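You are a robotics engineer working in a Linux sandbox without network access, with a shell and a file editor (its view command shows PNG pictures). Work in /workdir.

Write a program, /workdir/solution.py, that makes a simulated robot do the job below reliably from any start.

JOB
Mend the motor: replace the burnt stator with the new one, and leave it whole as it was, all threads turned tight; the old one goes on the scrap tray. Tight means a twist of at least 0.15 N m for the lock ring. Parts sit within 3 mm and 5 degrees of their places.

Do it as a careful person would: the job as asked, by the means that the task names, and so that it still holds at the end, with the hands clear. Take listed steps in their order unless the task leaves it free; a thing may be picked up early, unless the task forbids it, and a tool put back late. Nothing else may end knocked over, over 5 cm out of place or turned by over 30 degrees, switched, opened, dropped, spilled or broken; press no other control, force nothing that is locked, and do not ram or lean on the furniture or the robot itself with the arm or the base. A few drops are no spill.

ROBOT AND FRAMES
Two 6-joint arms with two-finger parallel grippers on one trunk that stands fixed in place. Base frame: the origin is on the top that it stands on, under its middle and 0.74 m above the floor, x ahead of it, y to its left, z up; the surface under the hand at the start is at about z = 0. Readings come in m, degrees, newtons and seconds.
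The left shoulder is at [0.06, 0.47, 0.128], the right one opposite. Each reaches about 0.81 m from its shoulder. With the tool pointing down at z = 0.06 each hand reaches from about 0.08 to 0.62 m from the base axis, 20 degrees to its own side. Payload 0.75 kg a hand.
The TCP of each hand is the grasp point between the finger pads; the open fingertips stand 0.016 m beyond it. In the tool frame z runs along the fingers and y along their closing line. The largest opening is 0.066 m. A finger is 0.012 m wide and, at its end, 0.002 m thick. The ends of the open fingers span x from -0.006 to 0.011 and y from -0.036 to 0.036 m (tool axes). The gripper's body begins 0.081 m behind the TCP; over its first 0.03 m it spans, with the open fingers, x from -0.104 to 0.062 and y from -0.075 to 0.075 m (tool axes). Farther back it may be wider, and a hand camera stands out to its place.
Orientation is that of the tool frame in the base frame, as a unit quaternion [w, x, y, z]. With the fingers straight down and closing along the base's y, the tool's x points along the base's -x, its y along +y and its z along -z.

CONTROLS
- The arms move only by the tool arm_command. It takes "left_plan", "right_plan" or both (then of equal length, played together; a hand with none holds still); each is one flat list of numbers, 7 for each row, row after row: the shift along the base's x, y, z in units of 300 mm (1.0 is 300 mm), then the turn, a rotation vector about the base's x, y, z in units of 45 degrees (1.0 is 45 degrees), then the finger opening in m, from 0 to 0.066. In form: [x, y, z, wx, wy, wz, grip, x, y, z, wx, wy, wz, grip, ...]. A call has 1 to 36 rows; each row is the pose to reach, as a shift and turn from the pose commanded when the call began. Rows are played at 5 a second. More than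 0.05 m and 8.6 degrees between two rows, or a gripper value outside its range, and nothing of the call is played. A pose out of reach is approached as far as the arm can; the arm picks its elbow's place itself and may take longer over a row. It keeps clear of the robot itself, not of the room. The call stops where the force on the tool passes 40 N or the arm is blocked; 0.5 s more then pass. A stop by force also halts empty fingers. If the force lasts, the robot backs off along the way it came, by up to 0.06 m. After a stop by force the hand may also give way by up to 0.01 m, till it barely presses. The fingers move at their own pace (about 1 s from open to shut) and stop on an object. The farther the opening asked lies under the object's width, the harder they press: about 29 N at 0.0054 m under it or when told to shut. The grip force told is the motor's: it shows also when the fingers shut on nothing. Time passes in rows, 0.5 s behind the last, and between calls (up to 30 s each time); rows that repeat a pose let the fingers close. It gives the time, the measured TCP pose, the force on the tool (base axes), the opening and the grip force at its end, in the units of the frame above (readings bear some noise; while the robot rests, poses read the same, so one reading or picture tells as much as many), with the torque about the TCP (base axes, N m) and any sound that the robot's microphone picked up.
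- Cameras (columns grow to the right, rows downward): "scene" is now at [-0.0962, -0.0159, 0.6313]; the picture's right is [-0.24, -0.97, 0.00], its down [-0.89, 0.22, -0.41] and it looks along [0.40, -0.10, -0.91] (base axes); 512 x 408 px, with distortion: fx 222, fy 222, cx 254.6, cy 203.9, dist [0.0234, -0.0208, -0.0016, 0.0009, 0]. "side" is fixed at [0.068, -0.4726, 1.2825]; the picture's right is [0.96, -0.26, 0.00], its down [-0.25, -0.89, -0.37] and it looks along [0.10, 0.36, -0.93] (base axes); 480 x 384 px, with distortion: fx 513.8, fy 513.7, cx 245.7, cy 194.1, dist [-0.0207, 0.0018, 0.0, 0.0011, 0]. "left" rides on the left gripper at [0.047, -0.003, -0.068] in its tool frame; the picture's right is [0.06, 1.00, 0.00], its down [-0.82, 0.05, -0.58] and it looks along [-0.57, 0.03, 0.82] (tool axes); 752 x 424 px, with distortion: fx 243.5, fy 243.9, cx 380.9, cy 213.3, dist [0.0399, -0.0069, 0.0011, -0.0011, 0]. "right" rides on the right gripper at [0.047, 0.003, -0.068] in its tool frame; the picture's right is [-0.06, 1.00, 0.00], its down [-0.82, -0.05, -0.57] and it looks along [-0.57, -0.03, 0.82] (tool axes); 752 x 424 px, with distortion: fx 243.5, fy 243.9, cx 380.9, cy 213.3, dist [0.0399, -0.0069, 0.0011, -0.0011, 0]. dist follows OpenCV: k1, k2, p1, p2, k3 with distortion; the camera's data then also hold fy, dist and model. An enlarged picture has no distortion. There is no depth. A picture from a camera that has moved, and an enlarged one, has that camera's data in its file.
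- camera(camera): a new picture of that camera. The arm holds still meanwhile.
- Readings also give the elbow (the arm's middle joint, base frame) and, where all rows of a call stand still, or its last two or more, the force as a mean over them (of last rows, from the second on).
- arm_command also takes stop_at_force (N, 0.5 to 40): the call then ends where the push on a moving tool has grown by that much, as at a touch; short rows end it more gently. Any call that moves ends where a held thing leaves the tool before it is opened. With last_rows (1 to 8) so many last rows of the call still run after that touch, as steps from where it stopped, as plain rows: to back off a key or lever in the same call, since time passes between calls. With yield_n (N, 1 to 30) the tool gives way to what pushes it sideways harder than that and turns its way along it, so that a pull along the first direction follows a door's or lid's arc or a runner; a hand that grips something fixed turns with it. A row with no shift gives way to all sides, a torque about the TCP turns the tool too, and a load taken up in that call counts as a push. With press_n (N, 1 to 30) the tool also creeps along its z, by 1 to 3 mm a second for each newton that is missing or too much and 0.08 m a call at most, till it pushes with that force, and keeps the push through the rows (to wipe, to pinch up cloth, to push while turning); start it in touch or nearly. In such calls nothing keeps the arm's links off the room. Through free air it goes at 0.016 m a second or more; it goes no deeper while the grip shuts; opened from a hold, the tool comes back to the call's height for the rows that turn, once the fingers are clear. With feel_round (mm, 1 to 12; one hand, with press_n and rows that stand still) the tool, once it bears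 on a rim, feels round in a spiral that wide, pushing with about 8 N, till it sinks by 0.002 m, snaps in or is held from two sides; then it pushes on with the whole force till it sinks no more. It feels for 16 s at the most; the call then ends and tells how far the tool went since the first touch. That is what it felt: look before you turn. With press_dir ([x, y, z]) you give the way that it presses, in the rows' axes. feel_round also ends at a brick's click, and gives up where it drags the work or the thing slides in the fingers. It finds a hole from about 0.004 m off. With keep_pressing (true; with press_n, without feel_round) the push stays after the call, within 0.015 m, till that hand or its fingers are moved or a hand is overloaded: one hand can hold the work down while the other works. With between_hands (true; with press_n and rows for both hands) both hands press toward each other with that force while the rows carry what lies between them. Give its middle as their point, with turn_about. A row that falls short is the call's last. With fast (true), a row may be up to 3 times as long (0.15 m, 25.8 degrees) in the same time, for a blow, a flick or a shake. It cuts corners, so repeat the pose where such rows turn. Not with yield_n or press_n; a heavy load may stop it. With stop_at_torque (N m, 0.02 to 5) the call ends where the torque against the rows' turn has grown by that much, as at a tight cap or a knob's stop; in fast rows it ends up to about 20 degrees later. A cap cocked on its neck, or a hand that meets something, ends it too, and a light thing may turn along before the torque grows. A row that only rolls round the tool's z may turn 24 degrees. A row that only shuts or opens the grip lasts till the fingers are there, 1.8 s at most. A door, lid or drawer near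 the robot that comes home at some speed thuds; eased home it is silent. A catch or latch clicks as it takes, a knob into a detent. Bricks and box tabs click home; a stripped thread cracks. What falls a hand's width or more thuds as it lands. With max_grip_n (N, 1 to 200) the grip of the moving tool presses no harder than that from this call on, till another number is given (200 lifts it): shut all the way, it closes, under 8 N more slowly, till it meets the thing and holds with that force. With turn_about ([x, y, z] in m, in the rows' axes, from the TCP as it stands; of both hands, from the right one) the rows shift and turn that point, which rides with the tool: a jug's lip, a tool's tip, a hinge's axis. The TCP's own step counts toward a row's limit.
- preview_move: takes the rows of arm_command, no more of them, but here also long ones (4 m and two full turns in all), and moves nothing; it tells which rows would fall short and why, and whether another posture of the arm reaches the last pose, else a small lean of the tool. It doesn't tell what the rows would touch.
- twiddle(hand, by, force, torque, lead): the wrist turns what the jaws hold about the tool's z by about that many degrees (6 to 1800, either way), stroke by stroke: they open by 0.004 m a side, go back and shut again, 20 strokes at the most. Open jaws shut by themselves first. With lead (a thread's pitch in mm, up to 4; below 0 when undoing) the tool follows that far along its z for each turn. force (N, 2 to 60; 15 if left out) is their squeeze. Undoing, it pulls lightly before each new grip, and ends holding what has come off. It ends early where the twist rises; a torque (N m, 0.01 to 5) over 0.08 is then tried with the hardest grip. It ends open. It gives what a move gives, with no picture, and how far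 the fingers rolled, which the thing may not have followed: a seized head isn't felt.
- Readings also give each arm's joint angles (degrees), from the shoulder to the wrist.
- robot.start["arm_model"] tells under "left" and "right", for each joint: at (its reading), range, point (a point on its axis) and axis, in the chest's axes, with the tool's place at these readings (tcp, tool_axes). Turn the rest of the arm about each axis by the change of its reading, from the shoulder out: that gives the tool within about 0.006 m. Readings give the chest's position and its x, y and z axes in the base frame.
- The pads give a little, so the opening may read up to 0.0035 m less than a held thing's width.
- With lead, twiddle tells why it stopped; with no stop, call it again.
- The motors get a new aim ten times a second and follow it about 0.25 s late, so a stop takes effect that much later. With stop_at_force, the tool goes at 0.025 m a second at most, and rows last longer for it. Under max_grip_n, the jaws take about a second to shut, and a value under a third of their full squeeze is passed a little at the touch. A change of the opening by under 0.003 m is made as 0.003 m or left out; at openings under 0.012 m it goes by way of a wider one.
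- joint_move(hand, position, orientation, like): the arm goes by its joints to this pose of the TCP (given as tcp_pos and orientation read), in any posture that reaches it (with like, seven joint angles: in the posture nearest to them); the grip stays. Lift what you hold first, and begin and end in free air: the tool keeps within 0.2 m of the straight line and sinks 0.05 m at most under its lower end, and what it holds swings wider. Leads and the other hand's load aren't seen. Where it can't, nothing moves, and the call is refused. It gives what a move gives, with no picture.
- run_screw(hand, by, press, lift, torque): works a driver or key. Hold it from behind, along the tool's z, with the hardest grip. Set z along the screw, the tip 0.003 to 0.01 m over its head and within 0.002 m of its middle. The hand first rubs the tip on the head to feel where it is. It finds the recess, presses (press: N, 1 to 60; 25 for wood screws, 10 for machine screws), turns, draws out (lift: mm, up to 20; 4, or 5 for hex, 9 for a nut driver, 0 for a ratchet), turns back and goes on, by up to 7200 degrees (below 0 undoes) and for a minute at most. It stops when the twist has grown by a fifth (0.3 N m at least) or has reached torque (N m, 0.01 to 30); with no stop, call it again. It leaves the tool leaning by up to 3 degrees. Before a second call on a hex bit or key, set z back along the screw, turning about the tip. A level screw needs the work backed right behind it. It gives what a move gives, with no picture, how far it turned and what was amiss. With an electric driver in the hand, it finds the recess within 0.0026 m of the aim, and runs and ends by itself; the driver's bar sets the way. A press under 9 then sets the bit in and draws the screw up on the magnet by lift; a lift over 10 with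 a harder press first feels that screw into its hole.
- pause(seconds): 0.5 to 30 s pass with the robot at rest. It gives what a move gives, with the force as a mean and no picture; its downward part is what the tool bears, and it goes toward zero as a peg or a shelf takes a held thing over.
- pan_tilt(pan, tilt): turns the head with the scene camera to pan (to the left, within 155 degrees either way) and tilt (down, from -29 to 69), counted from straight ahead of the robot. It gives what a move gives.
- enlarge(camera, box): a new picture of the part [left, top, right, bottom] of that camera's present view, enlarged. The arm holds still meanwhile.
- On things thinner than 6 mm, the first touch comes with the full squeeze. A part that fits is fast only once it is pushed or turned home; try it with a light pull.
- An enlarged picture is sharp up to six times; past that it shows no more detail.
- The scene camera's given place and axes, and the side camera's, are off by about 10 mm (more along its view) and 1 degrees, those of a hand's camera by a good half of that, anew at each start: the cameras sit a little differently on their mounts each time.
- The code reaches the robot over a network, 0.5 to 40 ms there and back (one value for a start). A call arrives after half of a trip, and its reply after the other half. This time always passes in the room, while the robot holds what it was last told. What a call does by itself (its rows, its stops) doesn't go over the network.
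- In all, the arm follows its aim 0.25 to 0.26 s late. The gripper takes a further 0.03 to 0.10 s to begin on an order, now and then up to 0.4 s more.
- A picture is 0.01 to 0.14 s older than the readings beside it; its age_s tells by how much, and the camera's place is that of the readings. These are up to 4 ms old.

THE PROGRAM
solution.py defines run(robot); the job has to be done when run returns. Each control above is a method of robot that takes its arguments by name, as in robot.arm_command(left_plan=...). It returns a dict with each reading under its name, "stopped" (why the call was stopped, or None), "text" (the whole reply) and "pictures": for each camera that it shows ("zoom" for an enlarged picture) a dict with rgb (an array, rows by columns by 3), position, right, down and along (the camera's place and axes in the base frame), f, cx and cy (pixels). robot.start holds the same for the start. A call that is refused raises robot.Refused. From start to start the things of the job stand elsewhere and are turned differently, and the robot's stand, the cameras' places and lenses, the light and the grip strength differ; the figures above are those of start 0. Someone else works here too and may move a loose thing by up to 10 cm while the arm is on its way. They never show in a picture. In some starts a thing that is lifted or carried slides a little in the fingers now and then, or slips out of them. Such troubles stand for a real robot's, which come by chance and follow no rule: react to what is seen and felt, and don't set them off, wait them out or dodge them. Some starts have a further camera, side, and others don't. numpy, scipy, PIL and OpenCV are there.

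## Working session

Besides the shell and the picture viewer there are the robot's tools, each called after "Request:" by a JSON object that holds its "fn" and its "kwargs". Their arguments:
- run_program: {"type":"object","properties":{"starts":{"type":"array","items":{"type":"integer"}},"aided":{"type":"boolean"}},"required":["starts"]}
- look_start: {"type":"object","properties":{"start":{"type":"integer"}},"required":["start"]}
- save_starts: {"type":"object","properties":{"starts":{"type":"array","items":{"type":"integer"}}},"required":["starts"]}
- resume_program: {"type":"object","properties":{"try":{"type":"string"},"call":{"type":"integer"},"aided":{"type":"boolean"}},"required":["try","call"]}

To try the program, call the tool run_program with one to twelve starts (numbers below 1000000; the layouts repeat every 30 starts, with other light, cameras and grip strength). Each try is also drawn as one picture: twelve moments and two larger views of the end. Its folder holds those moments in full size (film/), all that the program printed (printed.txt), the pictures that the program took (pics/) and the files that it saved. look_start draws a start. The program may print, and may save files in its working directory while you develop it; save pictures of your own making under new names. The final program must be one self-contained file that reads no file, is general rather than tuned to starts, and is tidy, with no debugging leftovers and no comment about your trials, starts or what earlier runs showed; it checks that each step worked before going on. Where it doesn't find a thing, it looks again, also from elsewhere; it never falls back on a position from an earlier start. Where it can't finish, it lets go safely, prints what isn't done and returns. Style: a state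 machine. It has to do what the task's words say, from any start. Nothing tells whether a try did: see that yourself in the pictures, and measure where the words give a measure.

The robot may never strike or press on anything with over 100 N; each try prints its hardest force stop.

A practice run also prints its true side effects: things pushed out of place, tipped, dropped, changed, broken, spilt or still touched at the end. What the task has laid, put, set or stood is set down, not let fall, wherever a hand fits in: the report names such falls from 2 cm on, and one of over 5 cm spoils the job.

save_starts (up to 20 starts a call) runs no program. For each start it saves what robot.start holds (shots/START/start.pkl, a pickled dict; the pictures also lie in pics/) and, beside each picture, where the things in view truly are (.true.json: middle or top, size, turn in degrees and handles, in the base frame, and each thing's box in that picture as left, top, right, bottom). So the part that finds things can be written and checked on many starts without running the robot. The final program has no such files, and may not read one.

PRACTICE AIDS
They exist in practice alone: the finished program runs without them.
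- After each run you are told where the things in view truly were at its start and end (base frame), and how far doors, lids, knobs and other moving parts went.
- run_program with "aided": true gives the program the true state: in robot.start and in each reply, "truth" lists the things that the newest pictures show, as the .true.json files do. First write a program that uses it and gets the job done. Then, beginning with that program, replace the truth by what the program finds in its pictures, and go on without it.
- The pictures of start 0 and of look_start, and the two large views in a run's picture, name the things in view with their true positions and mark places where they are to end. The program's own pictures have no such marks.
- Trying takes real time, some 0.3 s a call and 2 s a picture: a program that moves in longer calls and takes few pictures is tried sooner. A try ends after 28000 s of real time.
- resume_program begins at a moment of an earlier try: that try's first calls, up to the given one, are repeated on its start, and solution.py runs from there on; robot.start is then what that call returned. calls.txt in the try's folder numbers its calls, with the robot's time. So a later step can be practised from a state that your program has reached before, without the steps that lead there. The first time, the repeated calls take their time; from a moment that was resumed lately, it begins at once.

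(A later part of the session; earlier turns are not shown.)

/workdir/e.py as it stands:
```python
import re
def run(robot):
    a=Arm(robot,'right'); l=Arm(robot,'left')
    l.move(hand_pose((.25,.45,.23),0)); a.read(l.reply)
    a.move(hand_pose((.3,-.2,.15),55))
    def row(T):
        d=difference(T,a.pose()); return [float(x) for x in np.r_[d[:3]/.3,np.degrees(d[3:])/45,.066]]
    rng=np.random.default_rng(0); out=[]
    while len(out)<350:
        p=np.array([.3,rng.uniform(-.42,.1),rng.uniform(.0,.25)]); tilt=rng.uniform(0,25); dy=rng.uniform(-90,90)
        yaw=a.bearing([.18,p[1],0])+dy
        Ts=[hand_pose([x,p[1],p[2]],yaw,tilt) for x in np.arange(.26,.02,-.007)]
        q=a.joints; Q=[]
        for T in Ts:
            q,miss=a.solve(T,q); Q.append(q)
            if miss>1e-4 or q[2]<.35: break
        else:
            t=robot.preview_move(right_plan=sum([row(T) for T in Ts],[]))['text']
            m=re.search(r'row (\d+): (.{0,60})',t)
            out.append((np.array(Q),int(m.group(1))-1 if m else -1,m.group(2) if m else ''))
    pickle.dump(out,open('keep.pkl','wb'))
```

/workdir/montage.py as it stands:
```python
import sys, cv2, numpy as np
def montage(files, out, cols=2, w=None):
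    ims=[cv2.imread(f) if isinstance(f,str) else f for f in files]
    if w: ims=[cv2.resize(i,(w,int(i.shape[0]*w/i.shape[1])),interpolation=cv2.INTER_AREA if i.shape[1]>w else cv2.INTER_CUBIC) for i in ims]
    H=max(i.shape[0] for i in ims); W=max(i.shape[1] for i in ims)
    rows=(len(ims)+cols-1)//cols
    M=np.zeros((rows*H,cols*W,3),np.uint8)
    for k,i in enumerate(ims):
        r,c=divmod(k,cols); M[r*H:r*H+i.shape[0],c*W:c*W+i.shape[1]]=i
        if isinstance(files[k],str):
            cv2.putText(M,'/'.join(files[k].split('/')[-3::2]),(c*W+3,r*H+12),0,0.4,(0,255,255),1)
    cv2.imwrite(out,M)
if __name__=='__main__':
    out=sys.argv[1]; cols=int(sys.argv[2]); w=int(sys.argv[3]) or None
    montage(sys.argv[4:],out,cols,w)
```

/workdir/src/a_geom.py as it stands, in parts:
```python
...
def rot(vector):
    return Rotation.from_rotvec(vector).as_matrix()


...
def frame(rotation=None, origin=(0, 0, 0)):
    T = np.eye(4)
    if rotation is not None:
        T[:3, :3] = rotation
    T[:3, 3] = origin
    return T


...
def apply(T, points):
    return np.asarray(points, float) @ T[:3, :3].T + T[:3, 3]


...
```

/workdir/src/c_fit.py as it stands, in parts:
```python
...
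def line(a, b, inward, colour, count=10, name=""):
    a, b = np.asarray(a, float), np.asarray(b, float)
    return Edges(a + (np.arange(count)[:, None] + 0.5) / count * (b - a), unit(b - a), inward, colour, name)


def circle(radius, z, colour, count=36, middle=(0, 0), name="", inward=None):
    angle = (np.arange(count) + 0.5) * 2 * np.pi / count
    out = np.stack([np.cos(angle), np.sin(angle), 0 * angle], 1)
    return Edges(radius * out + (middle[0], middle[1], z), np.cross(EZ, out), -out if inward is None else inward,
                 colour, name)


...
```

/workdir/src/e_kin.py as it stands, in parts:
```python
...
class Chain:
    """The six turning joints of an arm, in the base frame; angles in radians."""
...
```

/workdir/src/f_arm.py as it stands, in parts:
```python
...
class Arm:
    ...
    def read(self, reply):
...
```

```bash
cd /workdir; R=$(ls -d runs/* | tail -1); cp $R/keep.pkl .; cat > t_keep.py <<'EOF'
exec(open('dv.py').read())
out=pickle.load(open('keep.pkl','rb')); st=pickle.load(open('shots/19/start.pkl','rb'))
ch=Chain(st['arm_model']['right'],frame(np.array(st['chest axes']).T,st['chest position']))
import collections; print(collections.Counter(o[2][:25] for o in out))
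def pts(q):
    T=np.eye(4);P=[]
    for i,R in enumerate(rot(ch.axes*(q-ch.home)[:,None])):
        P.append(apply(T,ch.points[i])); T=T@frame(R,ch.points[i]-R@ch.points[i])
    return np.array([P[1],P[2],P[4],(T@ch.tool)[:3,3]])
im=np.full((800,1000,3),255,np.uint8)
def px(p): return (int(350-p[1]*1200),int(550-p[0]*1200))
for y in np.arange(-.5,.31,.1): cv2.line(im,px((-.2,y)),px((.4,y)),(220,220,220))
for x in np.arange(-.2,.41,.1): cv2.line(im,px((x,-.5)),px((x,.3)),(220,220,220))
cv2.circle(im,px((0,0)),5,(0,0,0))
for Q,k,why in out:
    if k>0 and 'body' in why:
        P=pts(Q[k]); c=int(np.clip((P[2][2]-.2)/.27,0,1)*255)
        cv2.circle(im,px(P[2]),3,(255-c,0,c),-1); cv2.circle(im,px(P[1]),2,(0,160,0),-1)
    elif k<0: cv2.circle(im,px(pts(Q[-1])[2]),2,(0,0,0),1)
cv2.imwrite('v/a.png',im)
EOF
python3 t_keep.py
```

```text
Counter({'the arm would meet the ro': 348, '': 2})
```

View /workdir/v/a.png

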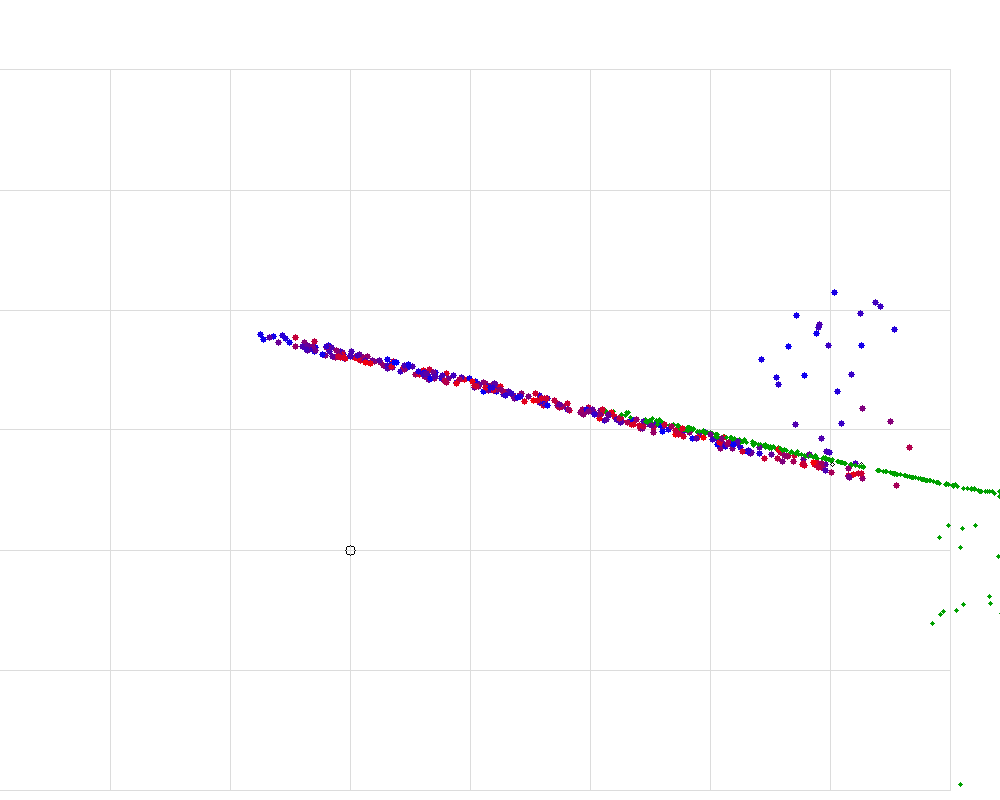

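```bash
cd /workdir; ls; wc -l src/*.py devhelp.py e.py dv.py; cat src/a_geom.py src/b_view.py src/c_fit.py
```

```text
devhelp.py
dv.py
e.py
geo19.pkl
keep.pkl
lib0.py
montage.py
pics
play010.pkl
runs
shots
solution.py
src
start0
t_fing.py
t_geo.py
t_keep.py
t_kin.py
t_top.py
v
   63 src/a_geom.py
   65 src/b_view.py
  223 src/c_fit.py
   51 src/d_fingers.py
   48 src/e_kin.py
  157 src/f_arm.py
   17 src/g_models.py
   49 devhelp.py
   21 e.py
   79 dv.py
  773 total
import cv2
import numpy as np
from scipy import ndimage
from scipy.spatial.transform import Rotation

MM = 0.001
EX, EY, EZ = np.eye(3)


# ---------------------------------------------------------------- geometry

def rot(vector):
    return Rotation.from_rotvec(vector).as_matrix()


def rotvec(matrix):
    return Rotation.from_matrix(matrix[:3, :3]).as_rotvec()


def frame(rotation=None, origin=(0, 0, 0)):
    T = np.eye(4)
    if rotation is not None:
        T[:3, :3] = rotation
    T[:3, 3] = origin
    return T


def shift(x, y, z):
    return frame(None, (x, y, z))


def turn(axis, degrees):
    return frame(rot(np.asarray(axis, float) * np.radians(degrees)))


def inv(T):
    return frame(T[:3, :3].T, -T[:3, :3].T @ T[:3, 3])


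def apply(T, points):
    return np.asarray(points, float) @ T[:3, :3].T + T[:3, 3]


def unit(v):
    return v / (np.linalg.norm(v, axis=-1, keepdims=True) + 1e-12)


def heading(v):
    return np.degrees(np.arctan2(v[1], v[0]))


def toward(degrees):
    return np.array([np.cos(np.radians(degrees)), np.sin(np.radians(degrees)), 0.0])


def wrap(degrees, period=360.0):
    return (degrees + period / 2) % period - period / 2


def lean(T):
    """Angle between a frame's z axis and the vertical, in degrees."""
    return np.degrees(np.arccos(np.clip(T[2, 2], -1, 1)))


# ---------------------------------------------------------------- pictures

class View:
    """A picture with its lens, its camera's nominal place, and colour maps."""

    def __init__(self, picture):
        self.rgb = np.asarray(picture["rgb"], np.float32)[..., :3]
        self.height, self.width = self.rgb.shape[:2]
        self.focal = np.array([picture["f"], picture.get("fy", picture["f"])], float)
        self.centre = np.array([picture["cx"], picture["cy"]], float)
        self.dist = np.array(picture.get("dist", np.zeros(5)), float)
        axes = np.array([picture["right"], picture["down"], picture["along"]], float).T
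        u, _, vt = np.linalg.svd(axes)
        self.pose = frame(u @ vt, picture["position"])
        self.maps = {}

    def project(self, points):
        """Pixels of points given in the camera's frame."""
        points = np.asarray(points, float)
        depth = np.maximum(points[..., 2], 1e-3)
        x, y = np.clip(points[..., 0] / depth, -2.2, 2.2), np.clip(points[..., 1] / depth, -2.2, 2.2)
        k1, k2, p1, p2, k3 = self.dist
        r2 = x * x + y * y
        s2 = np.minimum(r2, 3.5)
        gain = 1 + s2 * (k1 + s2 * (k2 + s2 * k3))
        xd = x * gain + 2 * p1 * x * y + p2 * (r2 + 2 * x * x)
        yd = y * gain + p1 * (r2 + 2 * y * y) + 2 * p2 * x * y
        return np.stack([xd, yd], -1) * self.focal + self.centre

    def rays(self, pixels):
        """Directions, in the camera's frame and of depth 1, through pixels."""
        pixels = np.asarray(pixels, float)
        ray = np.concatenate([(pixels - self.centre) / self.focal, np.ones(pixels.shape[:-1] + (1,))], -1)
        for _ in range(6):
            ray[..., :2] += (pixels - self.project(ray)) / self.focal
        return ray

    def inside(self, pixels, margin=2.0):
        return ((pixels[..., 0] > margin) & (pixels[..., 0] < self.width - 1 - margin)
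                & (pixels[..., 1] > margin) & (pixels[..., 1] < self.height - 1 - margin))

    def map(self, name):
        """How strongly each pixel has a colour, roughly independent of brightness."""
        if name not in self.maps:
            r, g, b = np.moveaxis(cv2.GaussianBlur(self.rgb, (0, 0), 0.7), -1, 0)
            level = (r + g + b) / 3 + 25
            self.maps[name] = {
                "yellow": lambda: (np.minimum(r, 1.3 * g) - b) / level,
                "blue": lambda: (b - r) / level - 0.5 * np.sqrt(level / 255),
                "teal": lambda: (np.minimum(g, 1.25 * b) - r) / level,
                "green": lambda: (g - r) / level,
                "orange": lambda: (r - np.maximum(g, b)) / level,
                "red": lambda: (r - 1.5 * g) / level,
                "dark": lambda: -np.sqrt(np.maximum(np.maximum(r, g), b) / 255) * 1.5,
                "light": lambda: np.sqrt(np.minimum(np.minimum(r, g), b) / 255) * 1.5,
            }[name]().astype(np.float32)
        return self.maps[name]

    def sample(self, image, pixels):
        pixels = np.asarray(pixels, np.float32)
        flat = pixels.reshape(-1, pixels.shape[-2], 2)
        out = cv2.remap(image, flat[..., 0], flat[..., 1], cv2.INTER_LINEAR, borderMode=cv2.BORDER_REPLICATE)
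        return out.reshape(pixels.shape[:-1] + image.shape[2:])


# ---------------------------------------------------------------- fitting a model's edges to pictures

class Edges:
    """Points on a model's edges: place, direction, the way to the inside, and the inside's colour."""

    def __init__(self, points=(), along=(), inward=(), colour="", name=""):
        self.points = np.asarray(points, float).reshape(-1, 3)
        self.along = np.broadcast_to(np.asarray(along, float).reshape(-1, 3), self.points.shape)
        self.inward = np.broadcast_to(np.asarray(inward, float).reshape(-1, 3), self.points.shape)
        self.colour = np.full(len(self.points), colour, "U10")
        self.name = np.full(len(self.points), name, "U12")

    def __len__(self):
        return len(self.points)

    def __add__(self, other):
        both = Edges()
        both.__dict__ = {k: np.concatenate([v, other.__dict__[k]]) for k, v in self.__dict__.items()}
        return both

    def __getitem__(self, keep):
        part = Edges()
        part.__dict__ = {k: v[keep] for k, v in self.__dict__.items()}
        return part

    def moved(self, T):
        new = self[:]
        new.points, new.along, new.inward = apply(T, self.points), self.along @ T[:3, :3].T, self.inward @ T[:3, :3].T
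        return new

    def seen(self, view, T):
        """Pixels of the points and the picture's normals there, which point to the inside."""
        at = view.project(apply(T, self.points))
        tangent = unit(view.project(apply(T, self.points + 1e-4 * self.along)) - at)
        normal = tangent[:, ::-1] * (1, -1)
        side = ((view.project(apply(T, self.points + 1e-4 * self.inward)) - at) * normal).sum(1)
        return at, normal * np.where(side < 0, -1, 1)[:, None]


def line(a, b, inward, colour, count=10, name=""):
    a, b = np.asarray(a, float), np.asarray(b, float)
    return Edges(a + (np.arange(count)[:, None] + 0.5) / count * (b - a), unit(b - a), inward, colour, name)


def circle(radius, z, colour, count=36, middle=(0, 0), name="", inward=None):
    angle = (np.arange(count) + 0.5) * 2 * np.pi / count
    out = np.stack([np.cos(angle), np.sin(angle), 0 * angle], 1)
    return Edges(radius * out + (middle[0], middle[1], z), np.cross(EZ, out), -out if inward is None else inward,
                 colour, name)


def outline(eye, radius, low, high, colour, count=36, middle=(0, 0), name="", bevel=0.0):
    """The silhouette of an upright cylinder as seen from the eye."""
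    foot = np.array([middle[0], middle[1], 0.0])
    off = (eye - foot) * (1, 1, 0)
    edges = Edges()
    for z, sign in ((high, 1), (low, -1)):
        rim = circle(radius - bevel, z - sign * bevel, colour, count, middle, name)
        sight = unit(eye - rim.points)
        normal = unit(np.cross(rim.along, sight))
        normal *= np.sign((normal * (sign * EZ - rim.inward)).sum(1))[:, None]
        faces_eye = (-rim.inward * sight).sum(1) > 0
        rim.points = rim.points + bevel * normal
        edges += rim[faces_eye != ((eye[2] - z) * sign > 0)]
    if np.linalg.norm(off) > 1.05 * radius:
        half = np.degrees(np.arccos(radius / np.linalg.norm(off)))
        for sign in (1, -1):
            out = toward(heading(off) + sign * half)
            steps = max(2, int(count * (high - low) / (8 * radius)))
            edges += line(foot + radius * out + (low + bevel) * EZ, foot + radius * out + (high - bevel) * EZ,
                          -out, colour, steps, name)
    return edges


def behind(eye, points, solids):
    """Which points are hidden from the eye. Solids: (x, y, radius, low, high) or (lowest corner, highest corner)."""
    hidden = np.zeros(len(points), bool)
    way = eye - points
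    way[np.abs(way) < 1e-9] = 1e-9
    start = 0.0012 / np.linalg.norm(way, axis=1)
    for solid in solids:
        if len(solid) == 2:
            ends = (np.asarray(solid, float)[:, None] - points) / way
            enter, leave = ends.min(0).max(1), ends.max(0).min(1)
        else:
            x, y, radius, low, high = solid
            ends = (np.array([[low], [high]]) - points[:, 2]) / way[:, 2]
            off = points[:, :2] - (x, y)
            a, b = (way[:, :2] ** 2).sum(1), (off * way[:, :2]).sum(1)
            root = np.sqrt(np.maximum(b * b - a * ((off ** 2).sum(1) - radius ** 2), 0))
            enter, leave = np.maximum(ends.min(0), (-b - root) / a), np.minimum(ends.max(0), (root - b) / a)
        hidden |= np.minimum(leave, 1) > np.maximum(enter, start) + 1e-6
    return hidden


def edge_response(view, edges, at, normal, offsets):
    """How much each point's picture, at offsets along its normal, looks like the edge expected there."""
    side = normal[:, ::-1] * (1, -1)
    steps = np.concatenate([offsets[0] + np.arange(-6, 0) * 0.5, offsets, offsets[-1] + np.arange(1, 7) * 0.5])
    spots = at[:, None] + steps[None, :, None] * normal[:, None]
    response = np.zeros((len(edges), len(offsets)))
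    for colour in np.unique(edges.colour):
        these = edges.colour == colour
        image = view.rgb if colour in ("any", "wire") else view.map(colour.lstrip("-"))
        profile = sum(view.sample(image, spots[these] + k * side[these, None]) for k in (-1.5, 0, 1.5)) / 3
        if colour == "any":
            profile = np.sqrt(ndimage.gaussian_filter1d(profile, 1.2, 1) / 255 + 0.02)
            response[these] = 2 * np.linalg.norm(profile[:, 8:-4] - profile[:, 4:-8], axis=2)
        else:
            response[these] = (profile[:, 8:-4] - profile[:, 4:-8]) * (-1 if colour[0] == "-" else 1)
    return response


def find_edges(view, edges, T, reach):
    """For each point: the pixel where the nearest clear edge was found, the normal, and how clear it is."""
    at, normal = edges.seen(view, T)
    offsets = np.arange(-np.ceil(reach), np.ceil(reach) + 0.1, 0.5)
    response = edge_response(view, edges, at, normal, offsets)
    peak = (response[:, 1:-1] >= response[:, :-2]) & (response[:, 1:-1] > response[:, 2:])
    merit = np.sqrt(np.maximum(response[:, 1:-1], 0)) * peak * np.exp(-0.5 * (offsets[1:-1] / reach) ** 2)
    best = merit.argmax(1) + 1
    clear = np.clip((response[np.arange(len(edges)), best] - 0.03) / 0.07, 0, 1) * (merit.max(1) > 0)
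    at = at + offsets[best, None] * normal
    return at + edge_middle(view, at, normal)[:, None] * normal, normal, clear


def edge_middle(view, at, normal):
    """How far along the normal the raw colour is half way from one side's to the other's."""
    steps = np.arange(-3, 3.1, 0.5)
    spots, side = at[:, None] + steps[None, :, None] * normal[:, None], normal[:, None, ::-1] * (1, -1)
    profile = sum(view.sample(view.rgb, spots + k * side) for k in (-1.5, 0, 1.5))
    change = profile[:, -3:].mean(1) - profile[:, :3].mean(1)
    slope = np.maximum(((profile[:, 2:] - profile[:, :-2]) * change[:, None]).sum(2), 0) ** 2 + 1e-6
    return (slope * steps[1:-1]).sum(1) / slope.sum(1)


def nudge(T, step):
    return T @ frame(rot(step[3:]), step[:3])


def in_sight(view, edges, T, covered):
    points = apply(T, edges.points)
    pixels = view.project(points)
    keep = view.inside(pixels, 4) & (points[:, 2] > 0.02)
    return edges[keep & ~covered(view, points) if covered else keep]


class Fit:
    """A model's pose in the camera's frame, with its covariance and the share of its edges that agree."""

    def __init__(self, pose, covariance, names, agree):
        self.pose, self.covariance, self.names, self.agree = pose, covariance, names, agree

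    def share(self, *names):
        these = np.isin(self.names, names) if names else np.ones(len(self.names), bool)
        return float(self.agree[these].mean()) if these.sum() >= 6 else 0.0

    def doubt(self, point=(0, 0, 0)):
        """Standard deviation, in the worst direction, of where a point of the model is."""
        J = np.hstack([np.eye(3), np.cross(point, np.eye(3))])
        return float(np.sqrt(np.linalg.eigvalsh(J @ self.covariance @ J.T)[-1]))


def refine(views, model, guess, slack, reaches, covered=None, prior=None):
    """Moves a model (a function of the eye's place) from a guess onto its edges in views from one camera place.

    slack: how far the prior pose may be off along and about the model's axes (m, degrees).
    reaches: how far to search in each round, as an angle in thousandths of a radian.
    """
    prior, T = guess if prior is None else prior, guess
    stiffness = 1 / np.concatenate([slack[:3], np.radians(slack[3:])]) ** 2
    normal_matrix, names, agree = np.diag(stiffness), np.zeros(0, "U12"), np.zeros(0)
    for reach in reaches:
        edges, found = model(inv(T)[:3, 3]), []
        for view in views:
            part = in_sight(view, edges, T, covered)
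            if len(part):
                pixels = float(np.clip(reach * 0.001 * view.focal[0], 2.5, 60))
                found.append((view, part, pixels) + find_edges(view, part, T, pixels))
        if not found:
            break

        def misses(pose):
            return np.concatenate([((view.project(apply(pose, part.points)) - at) * normal).sum(1)
                                   for view, part, _, at, normal, _ in found])

        clear = np.concatenate([item[5] for item in found])
        limit = np.concatenate([np.full(len(item[1]), item[2]) for item in found])
        for narrowing in (1.0, 0.7, 0.5, 0.35):
            miss = misses(T)
            J = np.stack([(misses(nudge(T, 1e-5 * e)) - miss) / 1e-5 for e in np.eye(6)], 1)
            weight = clear / (1 + (miss / np.maximum(0.5 * limit * narrowing, 0.7)) ** 2) ** 2
            away = inv(prior) @ T
            normal_matrix = J.T @ (J * weight[:, None]) + np.diag(stiffness)
            pull = J.T @ (weight * miss) + stiffness * np.concatenate([away[:3, 3], rotvec(away)])
            T = nudge(T, -np.linalg.solve(normal_matrix, pull))
        names = np.concatenate([item[1].name for item in found])
        agree = (clear > 0.3) & (np.abs(misses(T)) < 1.5)
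    return Fit(T, np.linalg.inv(normal_matrix), names, agree)


def best_shift(view, model, T, span, covered=None):
    """Slides a model across the picture by up to span (an angle in radians); gives the best pose and its score."""
    edges = in_sight(view, model(inv(T)[:3, 3]), T, covered)
    if len(edges) < 8:
        return T, 0.0
    at, normal = edges.seen(view, T)
    size = span * view.focal[0]
    shrink = max(1.0, size / 30)
    grid = np.stack(np.meshgrid(*[np.arange(-size, size + 1, shrink)] * 2), -1).reshape(-1, 2)
    score = np.zeros(len(grid))
    for colour in np.unique(edges.colour):
        if colour in ("any", "wire"):
            continue
        these = edges.colour == colour
        image = cv2.GaussianBlur(view.map(colour.lstrip("-")), (0, 0), shrink) * (-1 if colour[0] == "-" else 1)
        spots, across = at[these] + grid[:, None], 2 * shrink * normal[these]
        score += np.clip(view.sample(image, spots + across) - view.sample(image, spots - across), -0.1, 0.3).sum(1)
    middle = apply(T, edges.points).mean(0)
    target = view.rays(view.project(middle) + grid[score.argmax()]) * middle[2]
    return shift(*(target - middle)) @ T, float(score.max() / len(edges))
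```

```bash
cd /workdir; cat src/d_fingers.py src/e_kin.py src/f_arm.py src/g_models.py
```

```text
# ---------------------------------------------------------------- the fingers (tool frame)

TIP = np.array([0.0025, 0.0, 0.016])
FINGER_BACK = np.array([0.171, 0.403, -0.899])
FINGER_FAR = np.array([-0.337, 0.093, -0.937])


def finger_corners(opening, side):
    flip = np.array([1, side, 1])
    inner = TIP + (0.005, side * opening / 2, 0)
    return inner + (0, side * 0.0016, 0), inner, inner - 0.01 * EX, FINGER_BACK * flip, FINGER_FAR * flip


def finger_edges(opening):
    edges = Edges()
    for side in (-1, 1):
        outer, inner, far, back, down = finger_corners(opening, side)
        edges += line(outer + 0.001 * back, outer + 0.016 * back, -side * EY, "dark", 14, "finger")
        edges += line(inner, far, side * EY, "dark", 14, "finger")
        edges += line(far + 0.001 * down, far + 0.03 * down, side * EY, "dark", 14, "finger")
    return edges


def finger_cover(tool_in_camera, opening):
    """A test of which points (camera frame) lie behind the fingers."""
    shapes = []
    for side in (-1, 1):
        outer, inner, far, back, down = finger_corners(opening - 0.0008, side)
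        outer, inner, bulge = outer + 0.0005 * EZ, inner + 0.0005 * EZ, outer + 0.036 * back + 0.002 * EX
        corners = apply(tool_in_camera, [inner, outer, bulge, bulge + side * 0.2 * EY,
                                         far + 0.08 * down + side * 0.3 * EY, far + 0.08 * down, far])
        shapes.append((corners[:, :2] / corners[:, 2:]).astype(np.float32))

    def covered(view, points):
        spots = (points[:, :2] / np.maximum(points[:, 2:], 1e-3)).tolist()
        return np.array([any(cv2.pointPolygonTest(s, p, False) >= 0 for s in shapes) for p in spots], bool)

    return covered


def find_fingers(views, guess, opening):
    """The tool's frame in its camera's frame."""
    def model(eye):
        return finger_edges(opening)

    tries = [best_shift(views[0], model, shift(0, 0, depth * MM) @ guess, 0.2) for depth in range(-21, 22, 7)]
    fits = [refine(views, model, pose, [0.02] * 3 + [0.4] * 3, [25, 12, 6, 4], prior=guess)
            for pose, _ in sorted(tries, key=lambda t: -t[1])[:3]]
    return max(fits, key=Fit.share)


# ---------------------------------------------------------------- an arm's kinematics

class Chain:
    """The six turning joints of an arm, in the base frame; angles in radians."""

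    JOINTS = [0, 1, 3, 4, 5, 6]

    def __init__(self, model, chest):
        def rows(key):
            return np.array(model[key], float)[self.JOINTS]

        self.home, self.range = np.radians(rows("at")), np.radians(rows("range"))
        self.points, self.axes = apply(chest, rows("point")), unit(rows("axis")) @ chest[:3, :3].T
        u, _, vt = np.linalg.svd(np.array(model["tool_axes"], float).T)
        self.tool = chest @ frame(u @ vt, model["tcp"])
        self.shoulder = self.points[1]

    def forward(self, joints):
        """The tool's pose, and its shift and turn for a unit turn of each joint."""
        T, points, axes = np.eye(4), np.zeros((6, 3)), np.zeros((6, 3))
        for i, R in enumerate(rot(self.axes * (joints - self.home)[:, None])):
            points[i], axes[i] = apply(T, self.points[i]), T[:3, :3] @ self.axes[i]
            T = T @ frame(R, self.points[i] - R @ self.points[i])
        T = T @ self.tool
        return T, np.vstack([np.cross(axes, T[:3, 3] - points).T, axes.T])

    def pose(self, joints):
        return self.forward(joints)[0]

    def solve(self, target, joints):
        """Joint angles near the given ones for a pose, and by how far (m) they miss it."""
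        joints, scale = np.array(joints, float), np.array([1, 1, 1, 0.2, 0.2, 0.2])
        for _ in range(60):
            T, J = self.forward(joints)
            miss = difference(target, T) * scale
            if np.linalg.norm(miss) < 1e-6:
                break
            J = J * scale[:, None]
            step = np.linalg.solve(J.T @ J + (1e-6 + 0.02 * miss @ miss) * np.eye(6), J.T @ miss)
            joints = np.clip(joints + step / max(1, np.abs(step).max() / 0.4), *self.range.T)
        return joints, float(np.linalg.norm(miss))


def difference(a, b):
    """Shift and turn, in the base frame's axes, that take pose b to pose a."""
    return np.concatenate([a[:3, 3] - b[:3, 3], rotvec(a[:3, :3] @ b[:3, :3].T)])


# ---------------------------------------------------------------- an arm with its hand and camera

OPEN = 0.066
DOWN = frame(np.diag([-1.0, 1.0, -1.0]))
DEAD_BAND = np.radians([0.45, 1.0, 0.85, 0.35, 0.25, 0.33])


def hand_pose(place, yaw, tilt=0.0):
    """Fingertips' middle at a place, the camera looking toward yaw, the fingers leaning that way by tilt."""
    return shift(*place) @ turn(EZ, yaw) @ turn(EY, -tilt) @ DOWN @ shift(*-TIP)


def yaw_of(tool):
    return heading(tool[:3, 1]) - 90


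class Arm:
    """Keeps an estimate of where the hand truly is, and moves it through the joints' friction."""

    def __init__(self, robot, name):
        start = robot.start
        self.robot, self.name = robot, name
        self.chain = Chain(start["arm_model"][name], frame(np.array(start["chest axes"]).T, start["chest position"]))
        self.offsets, self.bias = np.zeros(6), np.eye(4)
        self.slack = np.zeros(6)
        self.grip = OPEN
        self.read(start)
        self.tool_in_camera = inv(View(start["pictures"][name]).pose) @ self.chain.pose(self.joints)

    def read(self, reply):
        w, x, y, z = reply[self.name + "_orientation"]
        told = frame(Rotation.from_quat([x, y, z, w]).as_matrix(), reply[self.name + "_tcp_pos"])
        joints = np.radians(reply[self.name + "_joint angles"])[Chain.JOINTS]
        T, J = self.chain.forward(joints)
        weight = np.array([5, 5, 5, 0.5, 0.5, 0.5])
        self.joints = joints + np.linalg.lstsq(np.vstack([J * weight[:, None], np.eye(6)]),
                                               np.r_[difference(told, T) * weight, np.zeros(6)], rcond=None)[0]
        self.opening = reply[self.name + "_grip_width"]
        self.force = np.array(reply[self.name + "_ft_force"])
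        self.torque = np.array(reply[self.name + "_torque"])
        self.reply = reply
        return reply

    def pose(self):
        return self.bias @ self.chain.pose(self.joints + self.offsets)

    def tip(self):
        return apply(self.pose(), TIP)

    def camera(self):
        return self.pose() @ inv(self.tool_in_camera)

    def bearing(self, place):
        return heading(np.asarray(place) - self.chain.shoulder)

    def anchor(self, true_pose):
        """Takes a measured pose of the tool as the truth, and explains what it can by offsets of the joints."""
        spread = np.radians([1.0, 1.0, 1.0, 2.0, 2.0, 4.0])
        noise = np.r_[0.008, 0.008, 0.003, np.radians([0.2, 0.2, 1.0])]
        for _ in range(3):
            T, J = self.chain.forward(self.joints + self.offsets)
            A = np.vstack([J / noise[:, None], np.diag(1 / spread)])
            self.offsets = self.offsets + np.linalg.lstsq(
                A, np.r_[difference(true_pose, T) / noise, -self.offsets / spread], rcond=None)[0]
        self.bias = true_pose @ inv(self.chain.pose(self.joints + self.offsets))

    def solve(self, target, joints):
        joints, miss = self.chain.solve(inv(self.bias) @ target, joints + self.offsets)
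        return joints - self.offsets, miss

    def path(self, target, step, turn_step):
        """Joint angles along a straight move, with the wrist rolling the way round that its range allows."""
        start = self.pose()
        yaws = [self.bearing(T[:3, 3]) + wrap(yaw_of(T) - self.bearing(T[:3, 3])) for T in (start, target)]
        leans = [rotvec(turn(EZ, -yaw) @ T @ inv(DOWN)) for yaw, T in zip(yaws, (start, target))]
        angle = np.hypot(yaws[1] - yaws[0], np.degrees(np.linalg.norm(leans[1] - leans[0])))
        count = int(np.ceil(max(np.linalg.norm(target[:3, 3] - start[:3, 3]) / step, angle / turn_step, 1e-3)))
        way = [self.joints]
        for s in np.arange(1, count + 1) / count:
            T = turn(EZ, (1 - s) * yaws[0] + s * yaws[1]) @ frame(rot((1 - s) * leans[0] + s * leans[1])) @ DOWN
            T[:3, 3] = (1 - s) * start[:3, 3] + s * target[:3, 3]
            way.append(self.solve(T, way[-1])[0])
        return way[1:]

    def play(self, way, **options):
        """Sends joint angles as rows, each led by what is left of the joint's dead band."""
        before, slack, last, lead = self.joints, self.slack.copy(), self.joints, np.zeros(6)
        origin, rows = self.chain.pose(before), []
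        for joints in way:
            step = joints - last
            wanted = np.clip(step / np.radians(0.06), -1, 1) * 0.42 * DEAD_BAND
            take_up = np.where((wanted - slack) * step > 0, wanted - slack, 0.0) * (np.abs(step) > np.radians(0.02))
            slack, lead, last = slack + take_up, lead + take_up, joints
            move = difference(self.chain.pose(joints + lead), origin)
            rows += [*(move[:3] / 0.3), *(np.degrees(move[3:]) / 45), self.grip]
        self.read(self.robot.arm_command(**{self.name + "_plan": [float(x) for x in rows]}, **options))
        self.slack = np.clip(slack + last - self.joints, -0.5 * DEAD_BAND, 0.5 * DEAD_BAND)
        return self.reply

    def move(self, target, step=0.03, turn_step=7.0, **options):
        """A straight move. Returns why it was stopped, or None."""
        way = self.path(target, step, turn_step)
        size = int(np.ceil(len(way) / np.ceil(len(way) / 20)))
        for first in range(0, len(way), size):
            if self.play(way[first:first + size], **options)["stopped"]:
                return self.reply["stopped"]
        return None

    def miss(self, target, point=TIP):
        now = self.pose()
        return np.r_[apply(target, point) - apply(now, point), difference(target, now)[3:]]

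    def settle(self, target, point=TIP, within=0.0006, degrees=0.7, height=2.0, tries=10):
        """Brings a point that rides with the tool to its target; the wrist trims what the big joints can't."""
        weight = np.r_[1 / within, 1 / within, 1 / (height * within), [1 / np.radians(degrees)] * 3]
        for _ in range(tries):
            miss = self.miss(target, point)
            if max(np.linalg.norm(part) for part in np.split(miss * weight, [2, 3])) < 1:
                return True
            T, J = self.chain.forward(self.joints + self.offsets)
            J[:3] += np.cross(J[3:].T, T[:3, :3] @ point).T
            A, b = J * weight[:, None], miss * weight
            best = None
            for held in range(8):
                free = np.array([not held & 1, not held & 2, not held & 4, True, True, True])
                step = np.zeros(6)
                step[free] = np.linalg.solve(A[:, free].T @ A[:, free] + 2e3 * np.eye(free.sum()), A[:, free].T @ b)
                cost = np.sum((A @ step - b) ** 2) + 0.25 * free.sum()
                if best is None or cost < best[0]:
                    best = cost, step
            size = max(np.linalg.norm(J[:3] @ best[1]) / 0.025, np.linalg.norm(J[3:] @ best[1]) / np.radians(5), 1)
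            if self.play([self.joints + best[1] / size])["stopped"]:
                return False
        return False

    def set_grip(self, opening, **options):
        self.grip = opening
        return self.play([self.joints] * 2, **options)

    def look(self, box=None):
        if box is None:
            return View(self.robot.camera(camera=self.name)["pictures"][self.name])
        return View(self.robot.enlarge(camera=self.name, box=[int(b) for b in box])["pictures"]["zoom"])

    def cover(self):
        return finger_cover(self.tool_in_camera, self.opening)


def box_round(view, points, margin=1.15):
    """The box of the picture's shape that holds these points (camera frame), for enlarging up to six times."""
    pixels, size = view.project(points), np.array([view.width, view.height], float)
    low, high = pixels.min(0), pixels.max(0)
    extent = size * np.clip(((high - low) * margin / size).max(), 1 / 6, 1)
    corner = np.clip((low + high - extent) / 2, 0, size - extent)
    return np.round(np.r_[corner, corner + extent])


# ---------------------------------------------------------------- the things (each in its own frame, z up)

PLATE_HALF, PLATE_TOP, PLATE_BOTTOM = 0.086, 0.0115, 0.0035
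SOCKETS = 0.0723 * np.array([(1, 1), (-1, 1), (-1, -1), (1, -1)])


def plate_edges(eye):
    edges = Edges()
    for k in range(4):
        out, across = toward(90 * k), 0.075 * toward(90 * k + 90)
        side_shows = eye @ out > PLATE_HALF + 0.1 * eye[2]
        middle = PLATE_HALF * out + EZ * (PLATE_BOTTOM if side_shows else PLATE_TOP)
        edges += line(middle - across, middle + across, EZ if side_shows else -out, "blue", 20, "plate")
        edges += outline(eye, 0.008, 0.013, 0.0242, "yellow", 24, SOCKETS[k], "socket")
    return edges
```

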